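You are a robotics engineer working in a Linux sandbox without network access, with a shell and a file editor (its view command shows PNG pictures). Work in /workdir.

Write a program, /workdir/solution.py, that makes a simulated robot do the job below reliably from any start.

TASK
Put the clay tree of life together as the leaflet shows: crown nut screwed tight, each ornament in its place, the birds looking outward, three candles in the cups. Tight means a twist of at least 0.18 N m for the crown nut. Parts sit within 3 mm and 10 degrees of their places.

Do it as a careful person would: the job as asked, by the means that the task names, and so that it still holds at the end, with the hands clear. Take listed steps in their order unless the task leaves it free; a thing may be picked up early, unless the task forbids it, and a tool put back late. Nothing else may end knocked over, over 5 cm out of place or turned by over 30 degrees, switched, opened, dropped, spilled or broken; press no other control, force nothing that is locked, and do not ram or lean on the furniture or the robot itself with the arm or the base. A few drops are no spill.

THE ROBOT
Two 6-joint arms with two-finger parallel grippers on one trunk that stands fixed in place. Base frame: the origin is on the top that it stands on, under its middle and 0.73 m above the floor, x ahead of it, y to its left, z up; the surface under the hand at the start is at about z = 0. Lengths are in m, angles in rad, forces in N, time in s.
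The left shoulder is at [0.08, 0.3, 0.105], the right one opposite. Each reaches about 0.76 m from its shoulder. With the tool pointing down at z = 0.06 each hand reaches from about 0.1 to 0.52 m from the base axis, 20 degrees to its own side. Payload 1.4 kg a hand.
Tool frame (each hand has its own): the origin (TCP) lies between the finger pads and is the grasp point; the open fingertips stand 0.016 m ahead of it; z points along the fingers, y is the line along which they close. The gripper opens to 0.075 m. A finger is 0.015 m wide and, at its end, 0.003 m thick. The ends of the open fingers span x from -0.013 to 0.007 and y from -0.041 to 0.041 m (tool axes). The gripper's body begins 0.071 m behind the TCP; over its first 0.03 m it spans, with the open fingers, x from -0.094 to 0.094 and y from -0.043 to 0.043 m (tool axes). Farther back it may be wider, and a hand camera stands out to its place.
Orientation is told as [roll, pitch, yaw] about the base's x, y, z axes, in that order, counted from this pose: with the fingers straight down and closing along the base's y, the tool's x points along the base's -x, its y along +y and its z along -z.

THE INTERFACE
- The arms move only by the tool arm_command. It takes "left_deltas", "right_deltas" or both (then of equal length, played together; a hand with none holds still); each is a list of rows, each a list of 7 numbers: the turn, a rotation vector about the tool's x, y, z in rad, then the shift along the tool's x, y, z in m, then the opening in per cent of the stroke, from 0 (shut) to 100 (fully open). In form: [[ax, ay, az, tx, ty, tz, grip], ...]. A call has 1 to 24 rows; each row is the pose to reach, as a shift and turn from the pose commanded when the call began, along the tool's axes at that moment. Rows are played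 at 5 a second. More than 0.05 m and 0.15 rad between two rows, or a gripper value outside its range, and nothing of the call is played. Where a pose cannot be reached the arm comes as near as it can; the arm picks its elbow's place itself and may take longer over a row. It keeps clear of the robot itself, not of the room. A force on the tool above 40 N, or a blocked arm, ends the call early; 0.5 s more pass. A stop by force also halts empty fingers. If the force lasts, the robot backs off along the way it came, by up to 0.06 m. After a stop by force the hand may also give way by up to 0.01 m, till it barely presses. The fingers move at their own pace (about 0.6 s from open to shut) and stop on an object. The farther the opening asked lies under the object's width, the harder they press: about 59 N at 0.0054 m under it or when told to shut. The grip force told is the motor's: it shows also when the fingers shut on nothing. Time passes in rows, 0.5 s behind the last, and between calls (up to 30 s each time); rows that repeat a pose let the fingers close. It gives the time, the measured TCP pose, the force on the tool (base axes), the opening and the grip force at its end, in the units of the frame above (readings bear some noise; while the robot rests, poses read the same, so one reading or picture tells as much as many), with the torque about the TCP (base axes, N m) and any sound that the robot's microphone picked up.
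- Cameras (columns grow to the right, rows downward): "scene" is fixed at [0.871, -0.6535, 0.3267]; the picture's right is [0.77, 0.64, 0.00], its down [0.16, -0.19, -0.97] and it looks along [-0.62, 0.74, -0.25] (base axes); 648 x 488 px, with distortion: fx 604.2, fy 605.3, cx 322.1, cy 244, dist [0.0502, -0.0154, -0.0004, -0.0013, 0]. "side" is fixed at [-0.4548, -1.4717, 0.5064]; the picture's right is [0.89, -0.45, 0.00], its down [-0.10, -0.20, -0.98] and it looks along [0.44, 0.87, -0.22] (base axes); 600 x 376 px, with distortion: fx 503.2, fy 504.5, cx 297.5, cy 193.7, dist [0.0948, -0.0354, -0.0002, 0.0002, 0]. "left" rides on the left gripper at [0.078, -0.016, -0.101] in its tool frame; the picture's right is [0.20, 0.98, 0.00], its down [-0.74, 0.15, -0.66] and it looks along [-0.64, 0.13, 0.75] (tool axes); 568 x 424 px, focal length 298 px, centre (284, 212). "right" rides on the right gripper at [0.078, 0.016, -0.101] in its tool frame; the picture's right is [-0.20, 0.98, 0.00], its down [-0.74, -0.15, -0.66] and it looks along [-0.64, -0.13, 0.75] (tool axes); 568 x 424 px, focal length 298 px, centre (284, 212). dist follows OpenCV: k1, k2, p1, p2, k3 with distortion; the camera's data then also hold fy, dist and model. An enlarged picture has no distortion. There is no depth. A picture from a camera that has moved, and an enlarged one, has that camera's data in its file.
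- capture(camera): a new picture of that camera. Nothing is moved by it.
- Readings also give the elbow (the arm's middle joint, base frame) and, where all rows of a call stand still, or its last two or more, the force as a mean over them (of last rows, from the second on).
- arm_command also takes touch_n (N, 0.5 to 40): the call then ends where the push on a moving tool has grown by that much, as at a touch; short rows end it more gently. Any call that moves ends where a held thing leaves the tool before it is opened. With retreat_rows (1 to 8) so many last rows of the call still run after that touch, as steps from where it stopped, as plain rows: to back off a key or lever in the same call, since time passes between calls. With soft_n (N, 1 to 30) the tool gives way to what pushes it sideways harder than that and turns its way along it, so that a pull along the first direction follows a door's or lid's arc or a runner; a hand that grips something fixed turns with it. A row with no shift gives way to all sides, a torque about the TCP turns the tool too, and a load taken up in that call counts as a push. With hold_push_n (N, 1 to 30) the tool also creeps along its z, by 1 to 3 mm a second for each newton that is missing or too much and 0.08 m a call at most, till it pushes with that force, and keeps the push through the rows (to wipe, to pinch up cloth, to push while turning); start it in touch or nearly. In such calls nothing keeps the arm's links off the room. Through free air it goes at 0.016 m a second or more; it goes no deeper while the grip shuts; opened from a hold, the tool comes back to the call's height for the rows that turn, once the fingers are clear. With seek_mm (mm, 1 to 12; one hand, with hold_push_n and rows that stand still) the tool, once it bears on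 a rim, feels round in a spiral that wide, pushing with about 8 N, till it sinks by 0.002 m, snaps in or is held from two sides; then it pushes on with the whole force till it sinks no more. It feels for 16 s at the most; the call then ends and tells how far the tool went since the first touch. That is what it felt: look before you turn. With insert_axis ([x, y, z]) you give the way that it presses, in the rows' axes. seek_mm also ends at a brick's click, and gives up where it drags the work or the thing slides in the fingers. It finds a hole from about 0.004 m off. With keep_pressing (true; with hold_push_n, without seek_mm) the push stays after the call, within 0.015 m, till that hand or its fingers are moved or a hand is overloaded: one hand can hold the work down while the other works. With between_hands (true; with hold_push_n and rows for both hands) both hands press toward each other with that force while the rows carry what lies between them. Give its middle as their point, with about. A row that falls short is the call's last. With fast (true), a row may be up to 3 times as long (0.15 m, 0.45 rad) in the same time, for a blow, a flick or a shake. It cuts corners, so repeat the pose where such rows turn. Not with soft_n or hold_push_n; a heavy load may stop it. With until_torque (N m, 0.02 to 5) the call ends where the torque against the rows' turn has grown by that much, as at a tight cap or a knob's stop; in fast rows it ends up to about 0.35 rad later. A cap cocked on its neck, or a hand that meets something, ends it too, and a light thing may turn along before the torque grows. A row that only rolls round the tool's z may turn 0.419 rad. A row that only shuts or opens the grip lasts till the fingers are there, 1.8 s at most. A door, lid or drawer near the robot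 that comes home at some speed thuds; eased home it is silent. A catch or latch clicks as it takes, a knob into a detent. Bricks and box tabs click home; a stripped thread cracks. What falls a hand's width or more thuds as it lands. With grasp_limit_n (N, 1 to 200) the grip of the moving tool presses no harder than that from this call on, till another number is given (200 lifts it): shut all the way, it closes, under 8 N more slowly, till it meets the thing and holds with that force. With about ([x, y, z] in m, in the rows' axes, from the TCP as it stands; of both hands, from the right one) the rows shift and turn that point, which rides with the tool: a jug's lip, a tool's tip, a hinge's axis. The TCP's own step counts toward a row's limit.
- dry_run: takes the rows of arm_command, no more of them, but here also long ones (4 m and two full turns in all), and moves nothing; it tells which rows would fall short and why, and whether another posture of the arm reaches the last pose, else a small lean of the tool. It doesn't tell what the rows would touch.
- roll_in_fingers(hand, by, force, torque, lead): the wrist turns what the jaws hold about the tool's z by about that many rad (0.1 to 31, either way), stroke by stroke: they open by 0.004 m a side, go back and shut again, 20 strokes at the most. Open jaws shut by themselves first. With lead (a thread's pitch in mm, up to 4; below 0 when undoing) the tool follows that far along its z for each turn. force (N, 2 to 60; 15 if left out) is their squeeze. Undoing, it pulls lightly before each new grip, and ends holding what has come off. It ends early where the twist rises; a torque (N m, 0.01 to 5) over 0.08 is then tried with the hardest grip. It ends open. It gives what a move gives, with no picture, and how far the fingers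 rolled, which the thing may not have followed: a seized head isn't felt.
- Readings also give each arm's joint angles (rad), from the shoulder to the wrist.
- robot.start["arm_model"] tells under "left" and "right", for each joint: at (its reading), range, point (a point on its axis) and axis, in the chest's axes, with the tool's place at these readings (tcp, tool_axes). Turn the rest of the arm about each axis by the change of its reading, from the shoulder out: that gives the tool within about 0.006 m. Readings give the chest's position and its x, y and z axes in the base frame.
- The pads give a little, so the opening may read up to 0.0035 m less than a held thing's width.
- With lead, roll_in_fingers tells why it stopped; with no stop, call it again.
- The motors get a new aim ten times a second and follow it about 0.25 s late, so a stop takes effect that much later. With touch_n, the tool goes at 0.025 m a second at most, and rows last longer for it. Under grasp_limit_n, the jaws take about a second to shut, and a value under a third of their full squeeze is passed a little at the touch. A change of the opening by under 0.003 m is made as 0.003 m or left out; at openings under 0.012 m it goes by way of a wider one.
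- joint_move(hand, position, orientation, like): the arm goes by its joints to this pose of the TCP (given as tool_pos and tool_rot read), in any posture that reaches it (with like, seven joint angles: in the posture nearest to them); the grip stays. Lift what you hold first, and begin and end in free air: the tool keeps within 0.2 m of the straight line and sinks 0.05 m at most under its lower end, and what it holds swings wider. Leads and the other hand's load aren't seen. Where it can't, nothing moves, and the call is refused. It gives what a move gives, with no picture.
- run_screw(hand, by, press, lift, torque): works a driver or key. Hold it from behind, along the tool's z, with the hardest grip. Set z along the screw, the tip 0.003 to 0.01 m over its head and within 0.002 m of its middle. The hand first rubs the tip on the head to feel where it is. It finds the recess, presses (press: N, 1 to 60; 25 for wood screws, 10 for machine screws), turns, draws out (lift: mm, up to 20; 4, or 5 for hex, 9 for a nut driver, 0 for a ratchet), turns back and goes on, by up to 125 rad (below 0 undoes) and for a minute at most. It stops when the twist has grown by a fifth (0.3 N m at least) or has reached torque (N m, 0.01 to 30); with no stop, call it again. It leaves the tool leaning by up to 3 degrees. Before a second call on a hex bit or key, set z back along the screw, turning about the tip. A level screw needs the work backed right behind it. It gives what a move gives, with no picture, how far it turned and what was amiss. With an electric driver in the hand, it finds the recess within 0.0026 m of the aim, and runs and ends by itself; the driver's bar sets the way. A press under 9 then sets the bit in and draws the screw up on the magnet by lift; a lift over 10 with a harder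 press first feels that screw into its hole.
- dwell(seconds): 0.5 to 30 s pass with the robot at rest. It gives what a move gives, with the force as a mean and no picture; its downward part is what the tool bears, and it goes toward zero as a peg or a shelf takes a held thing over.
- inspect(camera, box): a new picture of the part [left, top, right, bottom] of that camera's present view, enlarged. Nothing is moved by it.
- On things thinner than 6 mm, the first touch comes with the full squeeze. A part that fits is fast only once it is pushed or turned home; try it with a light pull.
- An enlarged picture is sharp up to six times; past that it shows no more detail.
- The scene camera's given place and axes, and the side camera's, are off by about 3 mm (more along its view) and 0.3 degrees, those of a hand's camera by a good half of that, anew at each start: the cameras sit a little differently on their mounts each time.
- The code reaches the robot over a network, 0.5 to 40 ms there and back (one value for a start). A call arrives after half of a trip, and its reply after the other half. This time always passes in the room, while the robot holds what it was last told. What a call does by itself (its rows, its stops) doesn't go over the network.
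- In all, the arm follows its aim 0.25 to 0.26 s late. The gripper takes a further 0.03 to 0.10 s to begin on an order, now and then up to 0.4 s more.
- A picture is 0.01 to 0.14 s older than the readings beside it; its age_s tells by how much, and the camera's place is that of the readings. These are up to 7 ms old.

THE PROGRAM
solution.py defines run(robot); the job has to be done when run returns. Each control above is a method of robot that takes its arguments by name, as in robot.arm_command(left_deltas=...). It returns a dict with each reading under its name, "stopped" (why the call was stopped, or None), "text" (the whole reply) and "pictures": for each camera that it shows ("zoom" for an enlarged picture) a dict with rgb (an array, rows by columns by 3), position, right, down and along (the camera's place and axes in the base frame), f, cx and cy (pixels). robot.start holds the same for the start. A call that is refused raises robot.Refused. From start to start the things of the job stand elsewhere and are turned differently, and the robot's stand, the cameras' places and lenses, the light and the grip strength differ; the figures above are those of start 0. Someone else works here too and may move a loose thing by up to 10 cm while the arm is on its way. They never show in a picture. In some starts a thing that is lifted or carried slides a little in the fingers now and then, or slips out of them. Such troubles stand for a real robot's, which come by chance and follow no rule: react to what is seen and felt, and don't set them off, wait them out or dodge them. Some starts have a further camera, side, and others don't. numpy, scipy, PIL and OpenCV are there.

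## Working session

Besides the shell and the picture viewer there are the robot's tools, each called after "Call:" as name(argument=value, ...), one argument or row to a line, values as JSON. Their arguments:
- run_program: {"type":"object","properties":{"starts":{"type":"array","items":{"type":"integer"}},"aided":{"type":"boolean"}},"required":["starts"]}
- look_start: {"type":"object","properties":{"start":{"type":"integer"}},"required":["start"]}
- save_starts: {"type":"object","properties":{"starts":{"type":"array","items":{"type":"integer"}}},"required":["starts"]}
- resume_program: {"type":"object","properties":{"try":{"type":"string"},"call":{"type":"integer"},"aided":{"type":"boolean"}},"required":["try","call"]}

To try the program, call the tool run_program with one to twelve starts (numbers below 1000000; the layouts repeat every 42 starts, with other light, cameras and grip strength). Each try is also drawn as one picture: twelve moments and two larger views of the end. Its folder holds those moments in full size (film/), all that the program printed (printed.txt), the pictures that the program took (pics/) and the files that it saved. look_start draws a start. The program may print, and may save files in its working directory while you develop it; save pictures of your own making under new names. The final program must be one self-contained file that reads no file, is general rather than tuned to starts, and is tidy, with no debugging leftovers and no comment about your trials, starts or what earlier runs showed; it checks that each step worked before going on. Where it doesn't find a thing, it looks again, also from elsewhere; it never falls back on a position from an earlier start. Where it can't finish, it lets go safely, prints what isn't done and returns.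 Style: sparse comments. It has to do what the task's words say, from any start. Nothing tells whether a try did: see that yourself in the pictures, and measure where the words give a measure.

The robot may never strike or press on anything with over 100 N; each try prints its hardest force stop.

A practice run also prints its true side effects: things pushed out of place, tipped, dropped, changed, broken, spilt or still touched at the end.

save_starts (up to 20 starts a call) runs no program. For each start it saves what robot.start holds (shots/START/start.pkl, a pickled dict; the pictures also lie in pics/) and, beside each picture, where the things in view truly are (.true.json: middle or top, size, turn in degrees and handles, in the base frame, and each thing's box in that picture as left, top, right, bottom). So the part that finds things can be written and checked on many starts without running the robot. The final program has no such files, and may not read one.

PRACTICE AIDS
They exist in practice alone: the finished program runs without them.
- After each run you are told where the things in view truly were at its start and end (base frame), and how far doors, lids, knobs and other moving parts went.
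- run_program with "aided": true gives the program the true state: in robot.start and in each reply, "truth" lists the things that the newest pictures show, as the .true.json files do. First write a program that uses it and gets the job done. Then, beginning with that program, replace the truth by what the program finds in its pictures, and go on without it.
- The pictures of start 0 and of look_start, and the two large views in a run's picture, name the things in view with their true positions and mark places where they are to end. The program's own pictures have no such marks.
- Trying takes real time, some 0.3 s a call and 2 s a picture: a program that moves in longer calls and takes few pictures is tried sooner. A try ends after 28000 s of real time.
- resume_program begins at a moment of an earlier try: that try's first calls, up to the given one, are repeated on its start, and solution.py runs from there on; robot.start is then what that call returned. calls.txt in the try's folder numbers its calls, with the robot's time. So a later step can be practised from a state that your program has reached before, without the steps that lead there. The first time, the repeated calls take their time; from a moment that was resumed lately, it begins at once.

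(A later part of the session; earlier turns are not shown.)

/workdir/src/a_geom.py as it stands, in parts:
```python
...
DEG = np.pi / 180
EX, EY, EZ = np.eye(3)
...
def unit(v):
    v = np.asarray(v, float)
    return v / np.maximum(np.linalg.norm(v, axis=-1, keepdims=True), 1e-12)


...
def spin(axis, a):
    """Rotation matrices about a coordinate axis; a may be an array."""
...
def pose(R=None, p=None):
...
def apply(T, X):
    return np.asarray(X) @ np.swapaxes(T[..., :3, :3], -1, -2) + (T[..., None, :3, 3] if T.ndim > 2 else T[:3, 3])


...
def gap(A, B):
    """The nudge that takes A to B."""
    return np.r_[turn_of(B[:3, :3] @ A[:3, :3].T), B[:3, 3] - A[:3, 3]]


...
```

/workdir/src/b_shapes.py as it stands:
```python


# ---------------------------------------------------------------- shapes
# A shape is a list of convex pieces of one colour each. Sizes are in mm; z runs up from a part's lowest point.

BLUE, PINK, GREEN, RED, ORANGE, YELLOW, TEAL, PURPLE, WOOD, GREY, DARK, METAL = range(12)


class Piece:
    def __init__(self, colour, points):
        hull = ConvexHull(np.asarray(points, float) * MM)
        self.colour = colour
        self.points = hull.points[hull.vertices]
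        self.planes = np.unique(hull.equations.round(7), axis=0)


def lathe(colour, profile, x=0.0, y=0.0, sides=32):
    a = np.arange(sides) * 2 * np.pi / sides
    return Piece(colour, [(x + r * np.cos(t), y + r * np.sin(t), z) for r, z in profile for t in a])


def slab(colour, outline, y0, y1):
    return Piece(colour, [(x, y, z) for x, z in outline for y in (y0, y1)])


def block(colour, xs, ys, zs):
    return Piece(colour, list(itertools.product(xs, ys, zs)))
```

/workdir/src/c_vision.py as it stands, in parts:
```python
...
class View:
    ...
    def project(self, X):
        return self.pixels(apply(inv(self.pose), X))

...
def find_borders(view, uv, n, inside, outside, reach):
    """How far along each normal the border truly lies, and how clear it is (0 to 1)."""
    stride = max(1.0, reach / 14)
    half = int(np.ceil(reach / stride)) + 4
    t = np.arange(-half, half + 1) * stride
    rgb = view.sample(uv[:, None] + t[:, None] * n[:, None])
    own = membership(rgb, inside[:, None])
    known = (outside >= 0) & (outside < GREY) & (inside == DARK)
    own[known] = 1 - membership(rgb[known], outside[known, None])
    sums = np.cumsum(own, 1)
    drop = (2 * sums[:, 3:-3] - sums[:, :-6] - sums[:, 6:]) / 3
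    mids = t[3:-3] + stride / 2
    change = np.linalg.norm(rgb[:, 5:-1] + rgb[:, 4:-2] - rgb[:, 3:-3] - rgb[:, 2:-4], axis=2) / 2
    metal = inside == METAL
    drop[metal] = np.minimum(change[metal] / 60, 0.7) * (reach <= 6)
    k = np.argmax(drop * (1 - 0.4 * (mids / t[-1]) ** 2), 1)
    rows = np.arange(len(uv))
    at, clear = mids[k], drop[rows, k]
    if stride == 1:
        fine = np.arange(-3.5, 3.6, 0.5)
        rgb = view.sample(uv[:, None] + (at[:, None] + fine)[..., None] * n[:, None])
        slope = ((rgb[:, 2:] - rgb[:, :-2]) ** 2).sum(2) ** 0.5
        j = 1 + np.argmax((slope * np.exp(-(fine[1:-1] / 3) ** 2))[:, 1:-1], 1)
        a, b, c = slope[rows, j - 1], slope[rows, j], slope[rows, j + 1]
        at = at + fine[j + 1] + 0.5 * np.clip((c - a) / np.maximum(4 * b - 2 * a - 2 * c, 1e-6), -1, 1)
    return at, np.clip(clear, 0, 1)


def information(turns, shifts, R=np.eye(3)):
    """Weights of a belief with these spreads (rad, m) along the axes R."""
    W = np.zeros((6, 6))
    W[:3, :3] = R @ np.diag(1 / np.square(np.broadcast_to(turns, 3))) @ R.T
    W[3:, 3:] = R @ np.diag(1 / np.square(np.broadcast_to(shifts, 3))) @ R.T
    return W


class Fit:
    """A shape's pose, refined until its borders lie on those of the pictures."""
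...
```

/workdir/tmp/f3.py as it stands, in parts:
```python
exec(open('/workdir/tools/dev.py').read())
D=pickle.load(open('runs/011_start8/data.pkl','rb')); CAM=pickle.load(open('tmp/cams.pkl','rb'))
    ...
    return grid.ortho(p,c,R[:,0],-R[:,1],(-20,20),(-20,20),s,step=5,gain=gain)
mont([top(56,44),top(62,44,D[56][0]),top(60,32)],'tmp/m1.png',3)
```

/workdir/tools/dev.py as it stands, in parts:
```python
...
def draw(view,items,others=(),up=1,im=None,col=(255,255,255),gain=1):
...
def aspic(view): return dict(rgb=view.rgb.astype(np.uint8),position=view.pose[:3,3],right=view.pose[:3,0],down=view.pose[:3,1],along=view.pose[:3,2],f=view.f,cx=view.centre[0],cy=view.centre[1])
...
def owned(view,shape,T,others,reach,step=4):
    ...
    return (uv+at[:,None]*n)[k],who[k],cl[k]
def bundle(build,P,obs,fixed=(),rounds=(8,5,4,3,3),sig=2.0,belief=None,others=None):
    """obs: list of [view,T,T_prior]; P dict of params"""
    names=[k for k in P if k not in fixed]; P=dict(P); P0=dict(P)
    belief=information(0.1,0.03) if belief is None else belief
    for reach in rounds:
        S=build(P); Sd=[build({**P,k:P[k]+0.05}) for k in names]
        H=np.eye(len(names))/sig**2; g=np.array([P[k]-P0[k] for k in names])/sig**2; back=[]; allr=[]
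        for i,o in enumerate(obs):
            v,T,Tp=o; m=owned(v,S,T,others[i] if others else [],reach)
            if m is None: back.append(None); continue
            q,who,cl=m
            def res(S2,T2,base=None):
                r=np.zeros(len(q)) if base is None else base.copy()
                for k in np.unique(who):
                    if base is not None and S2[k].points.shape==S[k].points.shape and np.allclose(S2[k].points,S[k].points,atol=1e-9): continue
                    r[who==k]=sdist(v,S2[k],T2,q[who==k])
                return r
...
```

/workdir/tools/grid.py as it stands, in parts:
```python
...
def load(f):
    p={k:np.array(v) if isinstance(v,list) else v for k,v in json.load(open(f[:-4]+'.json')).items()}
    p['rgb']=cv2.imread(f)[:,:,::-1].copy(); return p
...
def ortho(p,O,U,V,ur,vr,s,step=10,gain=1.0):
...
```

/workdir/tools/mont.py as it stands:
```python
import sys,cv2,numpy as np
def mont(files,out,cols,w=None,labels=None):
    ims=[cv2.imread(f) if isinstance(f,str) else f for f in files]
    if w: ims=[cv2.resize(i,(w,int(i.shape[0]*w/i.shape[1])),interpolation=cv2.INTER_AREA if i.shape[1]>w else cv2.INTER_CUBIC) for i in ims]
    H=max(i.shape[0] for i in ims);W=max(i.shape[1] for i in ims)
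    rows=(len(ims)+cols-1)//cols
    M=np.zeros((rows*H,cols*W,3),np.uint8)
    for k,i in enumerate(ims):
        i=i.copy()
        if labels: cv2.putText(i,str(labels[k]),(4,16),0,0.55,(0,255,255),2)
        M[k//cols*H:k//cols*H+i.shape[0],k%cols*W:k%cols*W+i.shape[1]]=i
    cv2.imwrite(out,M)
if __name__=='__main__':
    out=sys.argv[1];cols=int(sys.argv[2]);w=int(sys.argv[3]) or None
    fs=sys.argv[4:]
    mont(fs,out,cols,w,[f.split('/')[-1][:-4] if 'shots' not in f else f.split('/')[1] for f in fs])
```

View /workdir/tmp/m1.png

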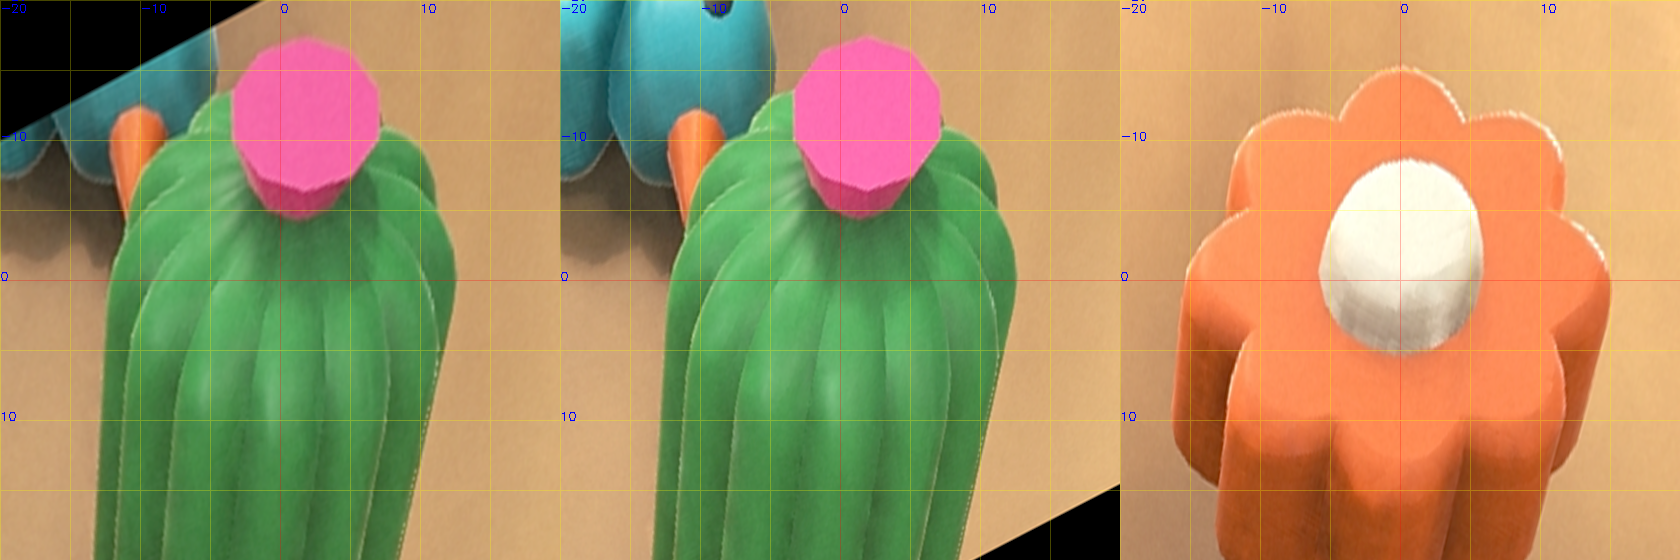

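```bash
cd /workdir; python - <<'E'
import re
s=open('src/c_vision.py').read()
s=s.replace("known = (outside >= 0) & (outside < GREY) & (inside == DARK)","known = (outside >= 0) & (outside < WOOD) & (inside >= GREY)")
open('src/c_vision.py','w').write(s)
E
cat >> src/b_shapes.py <<'E'


def rod(colour, a, b, r, end=None, sides=16):
    """A round bar between two points of the xz plane, of radius r, or from r to end."""
    a, b = np.array([a[0], 0, a[1]], float), np.array([b[0], 0, b[1]], float)
    t = np.arange(sides)[:, None] * 2 * np.pi / sides
    ring = np.cos(t) * EY + np.sin(t) * np.cross(EY, unit(b - a))
    return Piece(colour, np.vstack([a + r * ring, b + (r if end is None else end) * ring]))


def bevelled(colour, outline, half, bevel):
    outline = np.array(outline, float)
    inner = outline - bevel * unit(outline - outline.mean(0))
    layers = ((outline, half - bevel), (0.7 * outline + 0.3 * inner, half - 0.3 * bevel), (inner, half))
    return Piece(colour, [(x, s * y, z) for ring, y in layers for x, z in ring for s in (-1, 1)])


def lobes(colour, count, profile, width):
    """Ribs round the z axis; the profile gives their crests."""
    top = max(r for r, _ in profile)
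    t = np.radians([-80, -50, -25, 0, 25, 50, 80])
    lobe = [((top - width + width * np.cos(a)) * r / top, width * np.sin(a) * r / top, z) for r, z in profile for a in t]
    lobe = np.array(lobe + [(0, 0, profile[0][1]), (0, 0, profile[-1][1])])
    return [Piece(colour, lobe @ spin(2, 2 * np.pi * k / count).T) for k in range(count)]


def disc(x, z, r, sides=12):
    return [(x + r * np.cos(a), z + r * np.sin(a)) for a in np.arange(sides) * 2 * np.pi / sides]
E
cat > tmp/f4.py <<'E'
exec(open('/workdir/tools/dev.py').read())
from types import SimpleNamespace as NS
D=pickle.load(open('runs/011_start8/data.pkl','rb')); CAM=pickle.load(open('tmp/cams.pkl','rb'))
Z=pickle.load(open('runs/007_start0/zooms.pkl','rb'))
PIN=lambda: lathe(METAL,[(1.7,0),(2.4,0.9),(2.4,13)],sides=16)
def pom(P):
    p=NS(**P); return [PIN(),lathe(RED,[(p.r0,p.z0),(p.r1,p.z1),(p.R,p.z2),(p.R,p.z3),(p.r4,p.z4),(p.r5,p.z5)]),lathe(YELLOW,[(p.c0,p.z5),(p.c1,p.z6)],sides=12)]
def cac(P):
    p=NS(**P); return [PIN(),*lobes(GREEN,12,[(p.r0,p.z0),(p.R,p.z2),(p.R,p.z3),(p.r4,p.z4),(p.r5,p.z5)],p.w),lathe(PINK,[(p.c0,p.z5),(p.c1,p.z6)],sides=10)]
def flo(P,c=ORANGE):
    p=NS(**P); return [PIN(),lathe(c,[(p.r0,p.z0),(p.r0,p.z1)]),*lobes(c,8,[(p.r1,p.z1),(p.R,p.z2),(p.R,p.z3),(p.r4,p.z4)],p.w),lathe(GREY,[(p.c0,p.z4),(p.c1,p.z5),(p.c2,p.z6)],sides=16)]
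def bead(P):
    p=NS(**P); return [lathe(ORANGE,[(p.r0,p.z0),(p.R,p.z1),(p.R,p.z2),(p.r3,p.z3)])]
def can(P):
    p=NS(**P); return [lathe(PURPLE,[(p.r0,p.z0),(p.R,p.z1),(p.R,p.z2),(p.r3,p.z3)])]
def nut(P):
    p=NS(**P); return [lathe(PINK,[(p.r0,p.z0),(p.r0,p.z1)]),lathe(YELLOW,[(p.r1,p.z1),(p.R,p.z2),(p.R,p.z3),(p.r4,p.z4)])]
def bird(P,c=TEAL):
    p=NS(**P); body=[(P[f'x{i}'],P[f'z{i}']) for i in range(9)]; tail=[(P[f'tx{i}'],P[f'tz{i}']) for i in range(4)]; wing=[(P[f'wx{i}'],P[f'wz{i}']) for i in range(7)]
    return [PIN(),lathe(c,[(p.cr,p.c0),(p.cr,18.5)]),bevelled(c,body,7,p.bv),bevelled(c,tail,p.th,1),
       lathe(c,[(p.h1,p.g0),(p.hr,p.g1),(p.hr,p.g2),(p.h3,p.g3),(1.5,p.g4)],p.hx,sides=20),rod(ORANGE,(p.hx+6,p.bz),(p.bx,p.bz2),p.br,0.3,sides=10),slab(GREY,wing,-7.2,7.2)]
def pts(n,L): return {f'{n}{a}{i}':v for i,p in enumerate(L) for a,v in zip('xz',p)}
M={'clay pomegranate':(pom,dict(r0=5,z0=13,r1=11.5,z1=17,R=14,z2=21,z3=31,r4=11,z4=36,r5=4,z5=40,c0=4,c1=5.5,z6=43.5),('R',)),
 'clay cactus':(cac,dict(r0=9,z0=13,R=12.5,z2=19,z3=42,r4=10,z4=47.5,r5=3.5,z5=51,c0=3,c1=5.2,z6=55,w=3.2),('R',)),
 'clay flower':(flo,dict(r0=7.2,z0=13,z1=20,r1=14,R=15.3,z2=21.5,z3=30.5,r4=14,z4=32,c0=5.8,c1=5,z5=34,c2=2.5,z6=35.5,w=5),('R','z4')),
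 'trunk bead':(bead,dict(r0=14,z0=0,R=17.2,z1=8,z2=28,r3=14,z3=36),('z0','z3')),
 'purple candle':(can,dict(r0=8.5,z0=0,R=9,z1=1,z2=62,r3=3,z3=68),('z0','z3')),
 'crown nut':(nut,dict(r0=12,z0=0,z1=13,r1=12,R=15,z2=17,z3=33,r4=14.4,z4=34),('z0','z4')),
 'clay bird':(bird,dict(**pts('',[(-8,18.5),(6,18),(11.5,21),(14,25),(15.3,31),(12,35),(4,38.5),(-10,35),(-11.5,31)]),**pts('t',[(-9,26),(-6,34),(-19,46),(-24.7,39.5)]),
   **pts('w',[(-8,31),(1.5,33),(6,31),(7.3,28),(5.5,24.5),(2,23),(-0.5,23.5)]),cr=7,c0=13,bv=2,th=4,h1=4,g0=34.5,hr=7.1,g1=38,g2=43,h3=5,g3=46.5,g4=48,hx=9.7,bz=41.3,bx=24,bz2=41.3,br=2.8),('c0',))}
def tpose(t,flip=1):
    if t['name']=='clay bird': R=spin(2,t['yaw']*DEG)@spin(0,-flip*np.pi/2); return pose(R,np.array(t['centre'])-R@[-0.004,0,0.024])
    return pose(spin(2,t['yaw']*DEG),[*t['centre'][:2],0])
if __name__=='__main__':
  ims=[]
  for name,(build,P,fixed) in M.items():
    if sys.argv[1:] and not any(a in name for a in sys.argv[1:]): continue
    src=[(View(D[i][4],CAM[i]),D[i][0]) for i in range(10,len(D)) if D[i][0]['name']==name]
    if name!='clay bird': src+=[(View(z),t) for t,z in Z if t['name']==name]
    obs=[];S=build(P); cols=[]
    for v,t in src:
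        best=None
        for c in {'clay bird':(TEAL,YELLOW),'clay flower':(ORANGE,PINK)}.get(name,(None,)):
          for fl in (1,-1) if name=='clay bird' else (1,):
            T=tpose(t,fl); f=Fit([v],build(P,c) if c else S,T,information(0.02,0.005),reaches=(8,6,4,2,1))
            if best is None or f.score>best[0].score: best=f,T,c
        f,T,c=best
        if c in(YELLOW,PINK): 
            # recolour trick: keep per-view colour
            pass
        obs.append([v,f.pose,T]); cols.append(c); print(name,round(f.score,2),gap(T,f.pose)*[57,57,57,1e3,1e3,1e3])
    P=bundle(build,P,obs,fixed,rounds=(8,6,4,3,3,3),sig=1.0,belief=information(0.01,0.003),colours=cols)
    for (v,T,Tp),c in zip(obs,cols):
        S=build(P,c) if c else build(P); f=Fit([v],S,T,information(0.1,0.03)); print('  ',round(f.score,2),gap(Tp,f.pose)*[57,57,57,1e3,1e3,1e3])
    for k in (0,-1):
        v,T,_=obs[k]; im=draw(v,[(build(P,cols[k]) if cols[k] else build(P),T)],up=1); u=v.project(apply(T,[0,0,0.025])).astype(int)
        ims.append(cv2.getRectSubPix(im,(330,330),(float(u[0]),float(u[1]))))
  mont(ims,'tmp/m1.png',5)
E
python - <<'E'
s=open('/workdir/tools/dev.py').read()
s=s.replace("belief=None,others=None):","belief=None,others=None,colours=None):").replace("v,T,Tp=o; m=owned(v,S,T,","v,T,Tp=o; m=owned(v,build(P,colours[i]) if colours and colours[i] else S,T,")
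open('/workdir/tools/dev.py','w').write(s)
E
time python tmp/f4.py
```

```text
clay pomegranate 0.55 [-0.33 -0.53  0.12  0.97  1.27  1.09]
clay pomegranate 0.71 [ 0.52  0.48 -0.15 -0.28  0.48  0.46]
clay pomegranate 0.46 [-0.54  0.16  0.16 -0.98 -0.33 -2.37]
clay pomegranate 0.53 [ 0.25 -0.23  0.12 -1.8   0.43 -1.69]
mad px 0.37 r0=4.79(0.95) z0=13.32(0.87) r1=12.21(0.34) z1=18.35(0.44) z2=21.26(0.31) z3=31.34(0.29) r4=11.66(0.30) z4=35.01(0.35) r5=3.93(0.42) z5=39.66(0.28) c0=3.94(0.22) c1=5.61(0.08) z6=43.72(0.23)
   0.61 [-0.31  0.72 -0.86  0.61  1.31  1.12]
   0.8 [-0.29  0.03 -0.07  0.04 -0.28  0.41]
   0.51 [-0.34  0.27  0.68 -1.16 -0.06 -2.42]
   0.63 [-2.11 -2.13 -0.92 -4.43  4.01 -2.83]
clay cactus 0.52 [ 1.94 -0.31  0.44  0.31  2.21  1.35]
clay cactus 0.66 [-2.91 -0.04 -0.01 -0.23 -1.31  1.29]
clay cactus 0.54 [ 0.07  0.1  -0.06 -1.26  0.41 -1.69]
clay cactus 0.48 [ 0.25  0.    0.11  0.43 -0.87 -1.78]
mad px 0.39 r0=8.09(0.64) z0=13.89(0.75) z2=19.31(0.23) z3=43.05(0.29) r4=10.46(0.16) z4=47.10(0.28) r5=3.86(0.58) z5=50.60(0.33) c0=3.30(0.30) c1=5.03(0.08) z6=53.99(0.26) w=2.53(0.33)
   0.66 [-0.25  0.14  0.35  0.02  0.72  1.39]
   0.76 [-0.17  0.13 -0.06 -0.32  0.31  1.09]
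   0.65 [-0.55 -0.24 -0.3  -1.75  1.29 -1.8 ]
   0.52 [ 0.64  0.54  0.3   1.33 -3.14 -0.95]
clay flower 0.37 [-1.94 -2.65 -0.1   0.02 -1.16  4.2 ]
clay flower 0.59 [-0.77  0.51 -0.12  0.55  2.57 -1.43]
clay flower 0.31 [ 0.45  0.07 -0.41  0.08 -2.78  0.16]
clay flower 0.53 [ 0.63  0.99  0.34 -0.29 -1.44 -1.41]
mad px 0.4 r0=6.96(0.13) z0=15.28(0.16) z1=20.94(0.24) r1=13.25(0.37) z2=22.45(0.13) z3=30.87(0.17) r4=14.10(0.19) c0=5.93(0.08) c1=5.11(0.18) z5=34.15(0.22) c2=2.50(0.88) z6=35.35(0.37) w=4.34(0.15)
   0.55 [-0.11 -0.39 -0.29 -1.16 -0.19  2.37]
   0.84 [ 0.23  0.09 -0.18 -0.21 -0.29  0.93]
   0.46 [ 0.94  0.78 -0.95  3.18 -6.69  0.31]
   0.64 [ 0.69  1.02  0.07  2.4  -4.87 -0.23]
trunk bead 0.52 [0.64 0.16 0.19 0.26 3.47 3.38]
trunk bead 0.89 [ 1.61 -0.77  0.1  -0.15 -1.3   3.67]
trunk bead 0.67 [ 0.28  0.4  -0.48  6.15 -7.76  1.31]
mad px 0.2 r0=14.07(0.15) R=17.53(0.06) z1=7.96(0.23) z2=27.90(0.26) r3=14.02(0.16)
   0.64 [12.53 -0.01 -1.03  0.27  1.85  1.64]
   0.87 [-0.22  0.02  0.42  0.45  0.08  0.82]
   0.66 [ 0.57  0.62 -0.24  1.01 -1.82 -2.86]
purple candle 0.77 [-0.12  0.07 -0.   -0.55 -1.    0.84]
purple candle 0.83 [-0.35  0.24  0.02  0.02  0.01  0.22]
purple candle 0.89 [0.71 0.03 0.09 0.07 0.64 1.49]
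purple candle 0.99 [-0.17 -0.11 -0.09  0.5   0.61  1.72]
purple candle 0.96 [ 0.24  0.5   0.04 -1.07 -0.78 -3.08]
purple candle 0.96 [ 0.26  0.46 -0.15 -2.5  -0.54 -2.44]
purple candle 0.97 [ 0.19  0.45  0.2   1.81 -2.48 -1.9 ]
mad px 0.19 r0=8.50(0.26) R=9.02(0.02) z1=0.46(0.22) z2=61.79(0.15) r3=2.82(0.19)
   0.78 [-0.67  0.3  -0.16 -0.87 -1.79  0.42]
   0.83 [-0.17  0.12  1.08  0.13  0.13  0.44]
   0.86 [ 0.6   0.07 -1.23  0.05  0.53  1.63]
   0.97 [-0.24 -0.13 -0.56  0.53  0.36  1.55]
   0.93 [ 0.15  0.39 -0.66 -0.52 -1.21 -2.7 ]
   0.96 [-0.05  0.14 -0.37 -2.82 -0.25 -2.6 ]
   0.96 [ 0.14  0.41  0.17  0.91 -1.99 -2.27]
crown nut 0.4 [-0.38  0.41  0.32  9.   -3.59 -2.64]
crown nut 0.45 [-4.73  0.22  0.55 -1.61  2.9  -0.58]
crown nut 0.32 [-0.37 -0.07 -0.   -0.33 -2.3   1.2 ]
mad px 0.39 r0=11.78(0.16) z1=15.87(0.21) r1=13.77(0.29) R=14.96(0.07) z2=17.74(0.30) z3=33.32(0.16) r4=13.57(0.39)
   0.5 [ 0.98  2.53  0.56  2.56 -1.45 -0.33]
   0.62 [-0.18  0.17 -0.   -1.67 -1.58  1.12]
   0.59 [-0.39 -0.44 -0.14  1.8  -4.18 -0.09]
clay bird 0.44 [ 3.23 -0.66 -0.1  -0.12 15.4  -8.36]
clay bird 0.42 [-0.45 -1.12 -0.92  0.33 -6.27 -1.72]
clay bird 0.55 [ 1.57 -2.66 -0.38 -3.13 -0.94 -0.84]
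clay bird 0.5 [-1.19  0.29  1.29  1.03  1.18 -3.92]
clay bird 0.54 [-1.64 -0.94 -1.6   0.87  3.56  0.22]
clay bird 0.63 [ 2.18 -1.47  2.24  3.14 -0.71 -2.79]
clay bird 0.61 [-1.7   2.4   0.82  0.49  0.78  0.46]
clay bird 0.49 [ 0.69 -1.05  0.29  6.37  3.04 -2.57]
mad px 0.58 x0=-7.88(0.17) z0=18.13(0.24) x1=6.51(0.56) z1=17.85(0.23) x2=11.73(0.22) z2=20.49(0.26) x3=14.15(0.25) z3=25.21(0.58) x4=15.01(0.12) z4=29.00(0.26) x5=11.45(0.69) z5=34.58(0.87) x6=3.97(0.98) z6=37.30(0.67) x7=-9.98(1.00) z7=34.85(0.93) x8=-11.81(0.33) z8=30.83(0.89) tx0=-9.54(0.77) tz0=25.49(0.65) tx1=-7.16(0.72) tz1=32.90(0.72) tx2=-19.46(0.16) tz2=44.89(0.15) tx3=-24.53(0.13) tz3=38.28(0.15) wx0=-8.99(0.25) wz0=30.19(0.15) wx1=1.73(0.29) wz1=32.27(0.14) wx2=5.58(0.39) wz2=29.96(0.37) wx3=7.26(0.20) wz3=27.54(0.33) wx4=6.18(0.29) wz4=24.69(0.35) wx5=2.11(0.40) wz5=22.25(0.20) wx6=-0.88(0.35) wz6=22.54(0.24) cr=6.78(0.06) bv=3.01(0.15) th=4.31(0.05) h1=5.33(0.37) g0=33.81(0.35) hr=6.94(0.05) g1=36.07(0.30) g2=42.42(0.18) h3=5.40(0.16) g3=44.75(0.19) g4=46.59(0.14) hx=10.05(0.11) bz=40.21(0.16) bx=24.18(0.17) bz2=40.32(0.17) br=2.85(0.08)
   0.49 [ 1.27 -0.53 -0.08 -1.5   6.5  -2.62]
   0.48 [ 0.39  0.89 -0.06 -1.46 -1.76  0.11]
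   0.58 [-0.23 -0.71  0.46 -2.47 -0.41 -0.5 ]
   0.63 [-0.28 -1.08  0.97 -1.06  0.87  1.04]
   0.52 [-0.33 -0.21 -0.53  1.68  4.25 -0.73]
   0.62 [0.11 0.05 0.92 1.31 2.37 0.06]
   0.64 [ 0.13 -0.53  0.3   1.    1.31  1.94]
   0.62 [0.68 0.53 0.61 0.77 3.15 1.19]
real	0m6.829s
user	0m8.375s
sys	0m0.144s
```

View /workdir/tmp/m1.png

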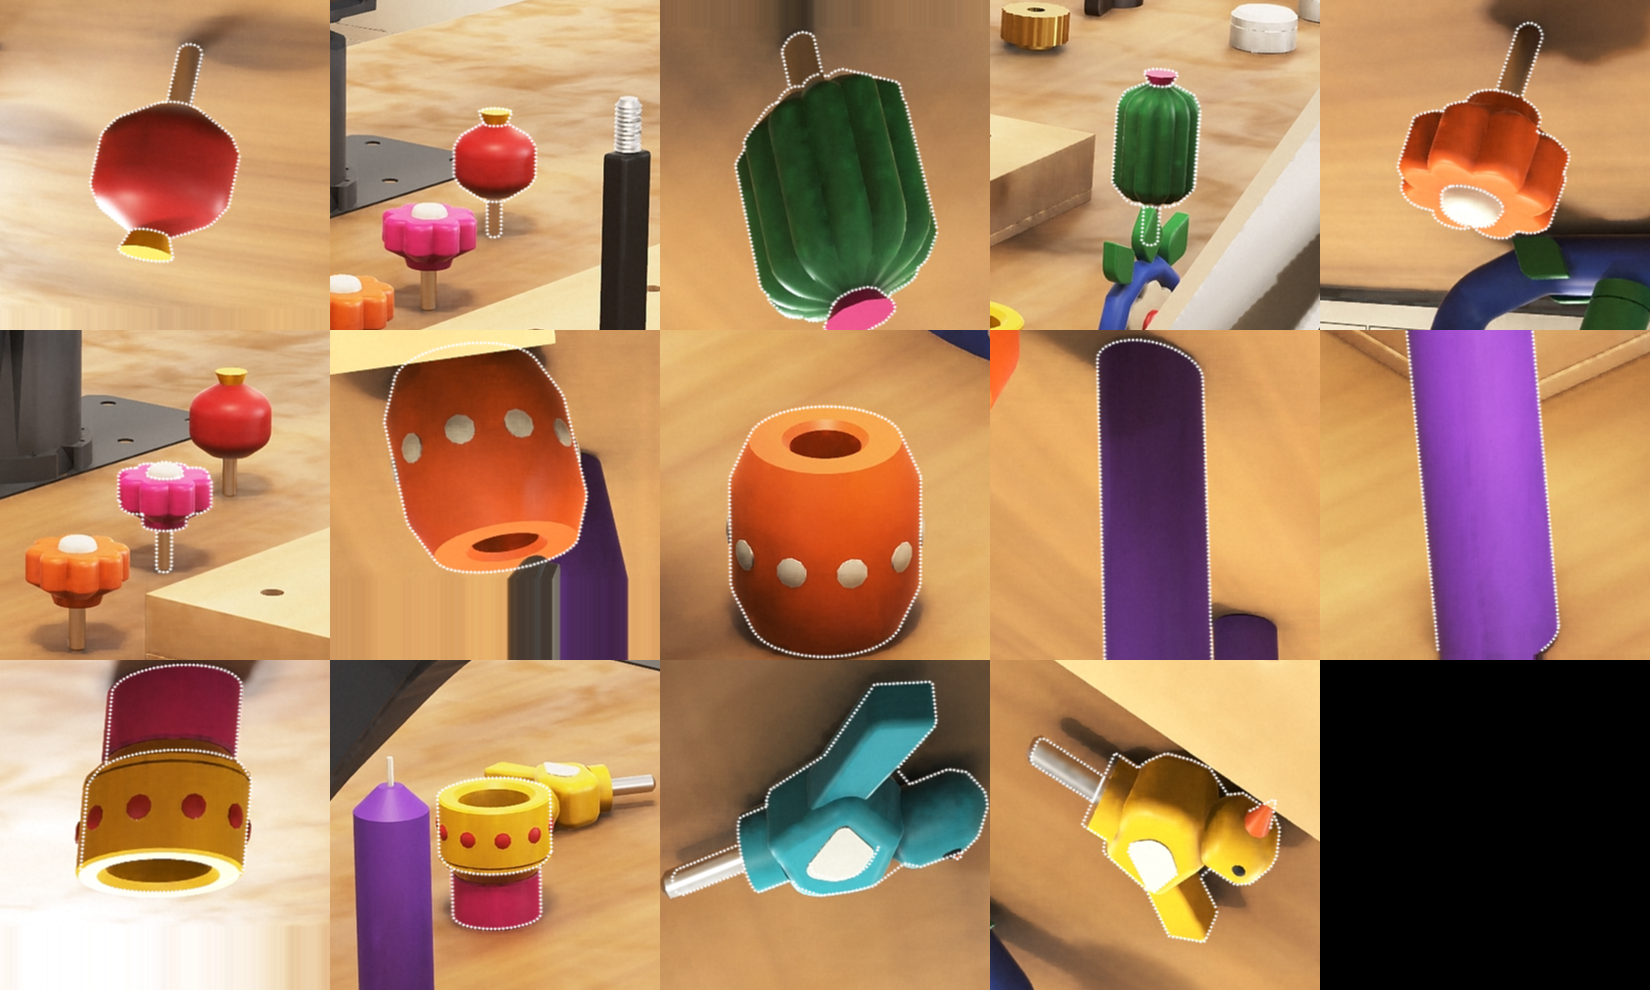

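```bash
cd /workdir; python - <<'E'
s=open('tmp/f4.py').read()
s=s.replace("(2.4,13)]","(2.4,14)]").replace("(p.cr,18.5)","(p.cr,19.5)")
a=s.index("M={'clay pom"); b=s.index("def tpose")
s=s[:a]+'''def sh(L,d): return [(x,z+d) for x,z in L]
def mirror(L): return L+[Piece(p.colour,p.points*[-1e3,1e3,1e3]) for p in L]
def leaf(x,z,a,l=9.5,w=5.2):
    u=np.array([np.cos(a),np.sin(a)]); n=np.array([-u[1],u[0]])
    return [np.array([x,z])+u*l*s+n*w*t for s,t in ((-1,0),(-0.25,0.95),(0.15,0.95),(1,0),(0.15,-0.95),(-0.25,-0.95))]
def lb(P):
    p=NS(**P); path=[(10,p.za),(p.xb,p.zb),(p.xc,p.zb),(p.xd,p.zd),(p.cx,p.ze),(p.cx,p.c0)]
    half=[rod(BLUE,a,b,p.ar) for a,b in zip(path,path[1:])]+[bevelled(BLUE,disc(p.mx,p.mz,p.mr),p.mt,p.mb),slab(RED,disc(p.mx,p.mz,p.dr),-p.dt,p.dt),
      lathe(GREEN,[(7.3,p.s0),(7.3,p.s1)],p.sx),lathe(YELLOW,[(p.cr0,p.c0),(15,p.c1),(15,p.c2),(14.2,p.c2+0.7)],p.cx)]
    half+=[slab(GREEN,leaf(p.mx+p.ld*np.sin(a*p.la*DEG),p.mz+p.ld*np.cos(a*p.la*DEG),np.pi/2-a*p.la*DEG,p.ll,p.lw),-p.lt,p.lt) for a in(-1,0,1)]
    half+=[slab(GREEN,leaf(x,z,-p.ka*DEG,p.kl,p.kw),s*5.5,s*p.kt) for x,z in((p.k0,p.kz0),(p.k1,p.kz1),(p.k2,p.kz1)) for s in(-1,1)]
    return [lathe(BLUE,[(p.h0,0),(p.hr,p.h1),(p.hr,p.h2),(p.h0,p.H)]),block(DARK,(-p.a,p.a),(-p.b,p.b),(p.H-1,p.H+0.05))]+mirror(half)
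def sb(P):
    p=NS(**P); path=[(10,p.za),(p.xb,p.zb),(p.xd,p.zd),(p.sx,p.ze),(p.sx,p.s0)]
    half=[rod(BLUE,a,b,p.ar) for a,b in zip(path,path[1:])]+[lathe(GREEN,[(p.sr,p.s0),(7.3,p.s0+2),(7.3,p.s1)],p.sx)]
    half+=[slab(GREEN,leaf(p.k0,p.kz0,-p.ka*DEG,p.kl,p.kw),s*5.5,s*p.kt) for s in(-1,1)]
    return [lathe(BLUE,[(p.h0,0),(p.hr,p.h1),(p.hr,p.h2),(p.h0,p.H)]),block(DARK,(-p.a,p.a),(-p.b,p.b),(p.H-1,p.H+0.05))]+mirror(half)
M={'clay pomegranate':(pom,dict(r0=5,z0=14,r1=12,z1=18.5,R=14,z2=21.5,z3=31.5,r4=11.6,z4=35.3,r5=4,z5=40,c0=4,c1=5.6,z6=44),('R','z0','z5')),
 'clay cactus':(cac,dict(r0=8,z0=14,R=12.5,z2=19.5,z3=43,r4=10.4,z4=47.4,r5=3.8,z5=51,c0=3.3,c1=5,z6=54.3,w=2.6),('R','z0','z5')),
 'clay flower':(flo,dict(r0=7,z0=15,z1=21,r1=13.3,R=15.3,z2=22.4,z3=30.8,r4=14.1,z4=32,c0=5.9,c1=5.1,z5=34.1,c2=2.5,z6=35.4,w=4.3),('R','z4')),
 'trunk bead':(bead,dict(r0=14,z0=0,R=17.5,z1=8,z2=28,r3=14,z3=36),('z0','z3')),
 'purple candle':(can,dict(r0=8.5,z0=0,R=9,z1=0.5,z2=62,r3=3,z3=68),('z0','z3')),
 'crown nut':(nut,dict(r0=12,z0=0,z1=13,r1=11.5,R=15,z2=17.5,z3=33.3,r4=14,z4=34),('z0','z4')),
 'long bough':(lb,dict(za=14,xb=45,zb=8.5,xc=116,xd=131,zd=15,cx=135,ze=23,ar=6.5,mx=48,mz=32,mr=18.2,mt=3.5,mb=2,dr=4.4,dt=4,s0=14,s1=35,sx=91,cr0=8,c0=32,c1=37,c2=53.3,ld=24.5,la=33,ll=7.5,lw=4.8,lt=1.5,
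   ka=27,kl=11.4,kw=5,kt=7.7,k0=43,kz0=10.5,k1=68,kz1=9.5,k2=117,h0=13.5,hr=17,h1=5,h2=20,H=26,a=5.4,b=3.5),('cx',)),
 'short bough':(sb,dict(za=13,xb=36,zb=8.5,xd=48,zd=10,sx=52,ze=16,s0=20,sr=6.5,s1=41,ar=6.5,k0=35,kz0=9,ka=27,kl=11.4,kw=5,kt=7.7,h0=13.5,hr=17,h1=5,h2=20,H=26,a=5.4,b=3.5),('sx',)),
 'clay bird':(bird,dict(**pts('',sh([(-7.9,18.1),(6.5,17.9),(11.7,20.5),(14.2,25.2),(15,29),(11.5,34.6),(4,37.3),(-10,34.8),(-11.8,30.8)],1.3)),**pts('t',sh([(-9.5,25.5),(-7.2,32.9),(-19.5,44.9),(-24.5,38.3)],1.3)),
   **pts('w',sh([(-9,30.2),(1.7,32.3),(5.6,30),(7.3,27.5),(6.2,24.7),(2.1,22.3),(-0.9,22.5)],1.3)),cr=6.8,c0=14,bv=3,th=4.3,h1=5.3,g0=35,hr=7,g1=37.4,g2=43.7,h3=5.4,g3=46,g4=48,hx=10,bz=41.5,bx=24.2,bz2=41.5,br=2.85),('c0',))}
'''+s[b:]
s=s.replace("; print(name,round(f.score,2),gap(T,f.pose)*[57,57,57,1e3,1e3,1e3])","").replace("(330,330)","(568,424) if 'bough' in name else (330,330)").replace("(float(u[0]),float(u[1]))","(283.5,211.5) if 'bough' in name else (float(u[0]),float(u[1]))").replace("for k in (0,-1):","for k in (0,5,6,-2) if 'long' in name else (1,-1):").replace("'tmp/m1.png',5)","'tmp/m1.png',3)")
open('tmp/f4.py','w').write(s)
E
time python tmp/f4.py bough
```

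```text
mad px 0.5 za=14.86(0.24) xb=45.46(0.87) zb=7.61(0.13) xc=116.01(0.70) xd=131.06(0.36) zd=15.42(0.35) ze=22.18(0.46) ar=6.77(0.03) mx=47.96(0.05) mz=31.09(0.12) mr=18.07(0.08) mt=3.22(0.08) mb=2.53(0.25) dr=4.29(0.07) dt=4.18(0.08) s0=13.97(0.12) s1=33.94(0.12) sx=90.00(0.06) cr0=7.37(0.67) c0=34.18(0.30) c1=37.00(0.14) c2=53.52(0.13) ld=23.83(0.06) la=34.95(0.10) ll=7.88(0.06) lw=4.72(0.04) lt=1.82(0.02) ka=25.47(0.37) kl=10.74(0.10) kw=4.77(0.06) kt=7.75(0.04) k0=42.18(0.10) kz0=8.79(0.12) k1=66.10(0.11) kz1=8.09(0.12) k2=114.95(0.33) h0=14.81(0.15) hr=17.86(0.09) h1=5.18(0.45) h2=21.19(0.28) H=26.27(0.18) a=5.40(1.00) b=3.50(1.00)
   0.64 [-0.03  0.38 -0.44  0.21  0.14  0.71]
   0.57 [ 0.03  0.13 -0.68  0.22 -1.    0.38]
   0.56 [ 0.15  0.04 -0.35 -0.59 -0.01  1.75]
   0.65 [ 0.01  0.12 -0.3   0.41  1.76  1.27]
   0.6 [ 0.1   0.37 -0.4  -0.69  0.85  0.01]
   0.67 [-0.14  0.02 -0.53  0.25  0.4   1.1 ]
   0.61 [ 0.09  0.11 -0.31  0.14  1.9   0.76]
   0.65 [ 0.36  0.03 -0.5   0.07 -0.31 -0.47]
   0.59 [-0.06  0.05 -0.22 -0.16  1.34  0.66]
   0.16 [ -0.25  -0.12   0.71   4.67 -11.22   0.37]
   0.24 [-0.11  0.06  0.34  1.94 -4.85 -1.49]
   0.36 [-0.07  0.04  0.34  1.45 -3.88 -1.73]
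mad px 0.38 za=13.11(0.34) xb=36.47(0.73) zb=7.94(0.32) xd=49.64(0.36) zd=9.62(0.34) ze=15.13(0.56) s0=20.86(0.26) sr=7.44(0.04) s1=40.67(0.26) ar=6.83(0.04) k0=34.15(0.11) kz0=8.75(0.26) ka=26.13(0.61) kl=10.82(0.15) kw=4.79(0.10) kt=7.89(0.07) h0=14.81(0.17) hr=17.85(0.07) h1=3.97(0.38) h2=20.20(0.32) H=25.09(0.31) a=5.40(1.00) b=3.50(1.00)
   0.66 [-0.18  0.12 -0.19 -0.78 -1.33  1.68]
   0.69 [ 0.11  0.3  -0.14 -1.28  1.16  0.68]
   0.6 [ 0.45  0.13 -0.29 -0.38  1.22  2.12]
   0.75 [ 0.04  0.34 -0.5  -0.43 -1.47  2.05]
   0.65 [-0.08  0.24  0.02  2.82 -4.65  0.05]
real	0m8.593s
user	0m11.555s
sys	0m0.204s
```

View /workdir/tmp/m1.png

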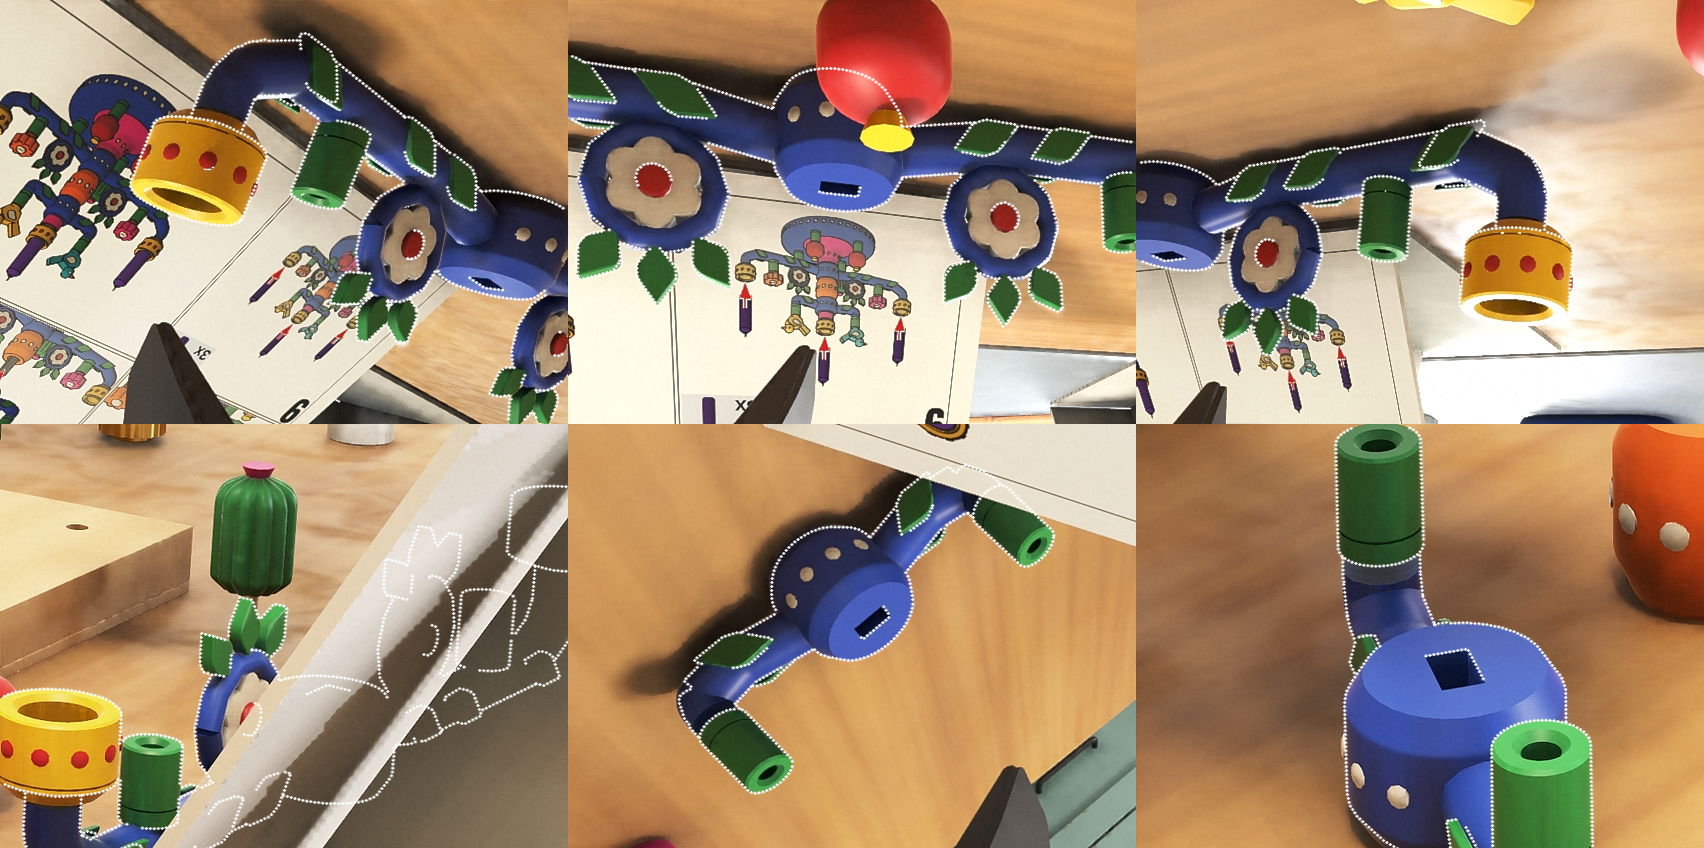

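```bash
cd /workdir; cat > tmp/f5.py <<'E'
exec(open('/workdir/tools/dev.py').read())
D=pickle.load(open('runs/011_start8/data.pkl','rb')); CAM=pickle.load(open('tmp/cams.pkl','rb'))
ims=[]
for i,h,sgn in ((0,'left',1),(5,'right',-1)):
    v=View(D[i][4],CAM[h]); w=D[i][3][h+'_grip_width']; print(w)
    ims.append(grid.ortho(aspic(v),np.array([0,sgn*w/2,0]),EX,EZ,(-35,25),(-35,22),9,step=5,gain=1.6))
for i,h in ((3,'left'),(8,'right')):
    v=View(D[i][4],CAM[h]); w=D[i][3][h+'_grip_width']; print(w)
    ims.append(grid.ortho(aspic(v),np.array([0.007,0,0]),EY,unit([-0.12,0,1]),(-30,30),(-35,22),9,step=5,gain=1.8))
mont(ims,'tmp/m1.png',4)
E
python tmp/f5.py; ls runs/006_start0/pics runs/004_start1/pics| grep png | tr '\n' ' '
```

```text
0.0749
0.0749
0.0
0.0
000_left.png 000_right.png 000_scene.png 000_side.png 001_zoom.png 002_zoom.png 003_zoom.png 004_zoom.png 005_zoom.png 006_zoom.png 007_zoom.png 008_zoom.png 009_zoom.png 000_left.png 000_right.png 000_scene.png 000_side.png 005_right.png 006_scene.png 007_zoom.png 008_zoom.png 009_zoom.png 011_zoom.png 013_zoom.png 015_zoom.png 018_zoom.png 
```

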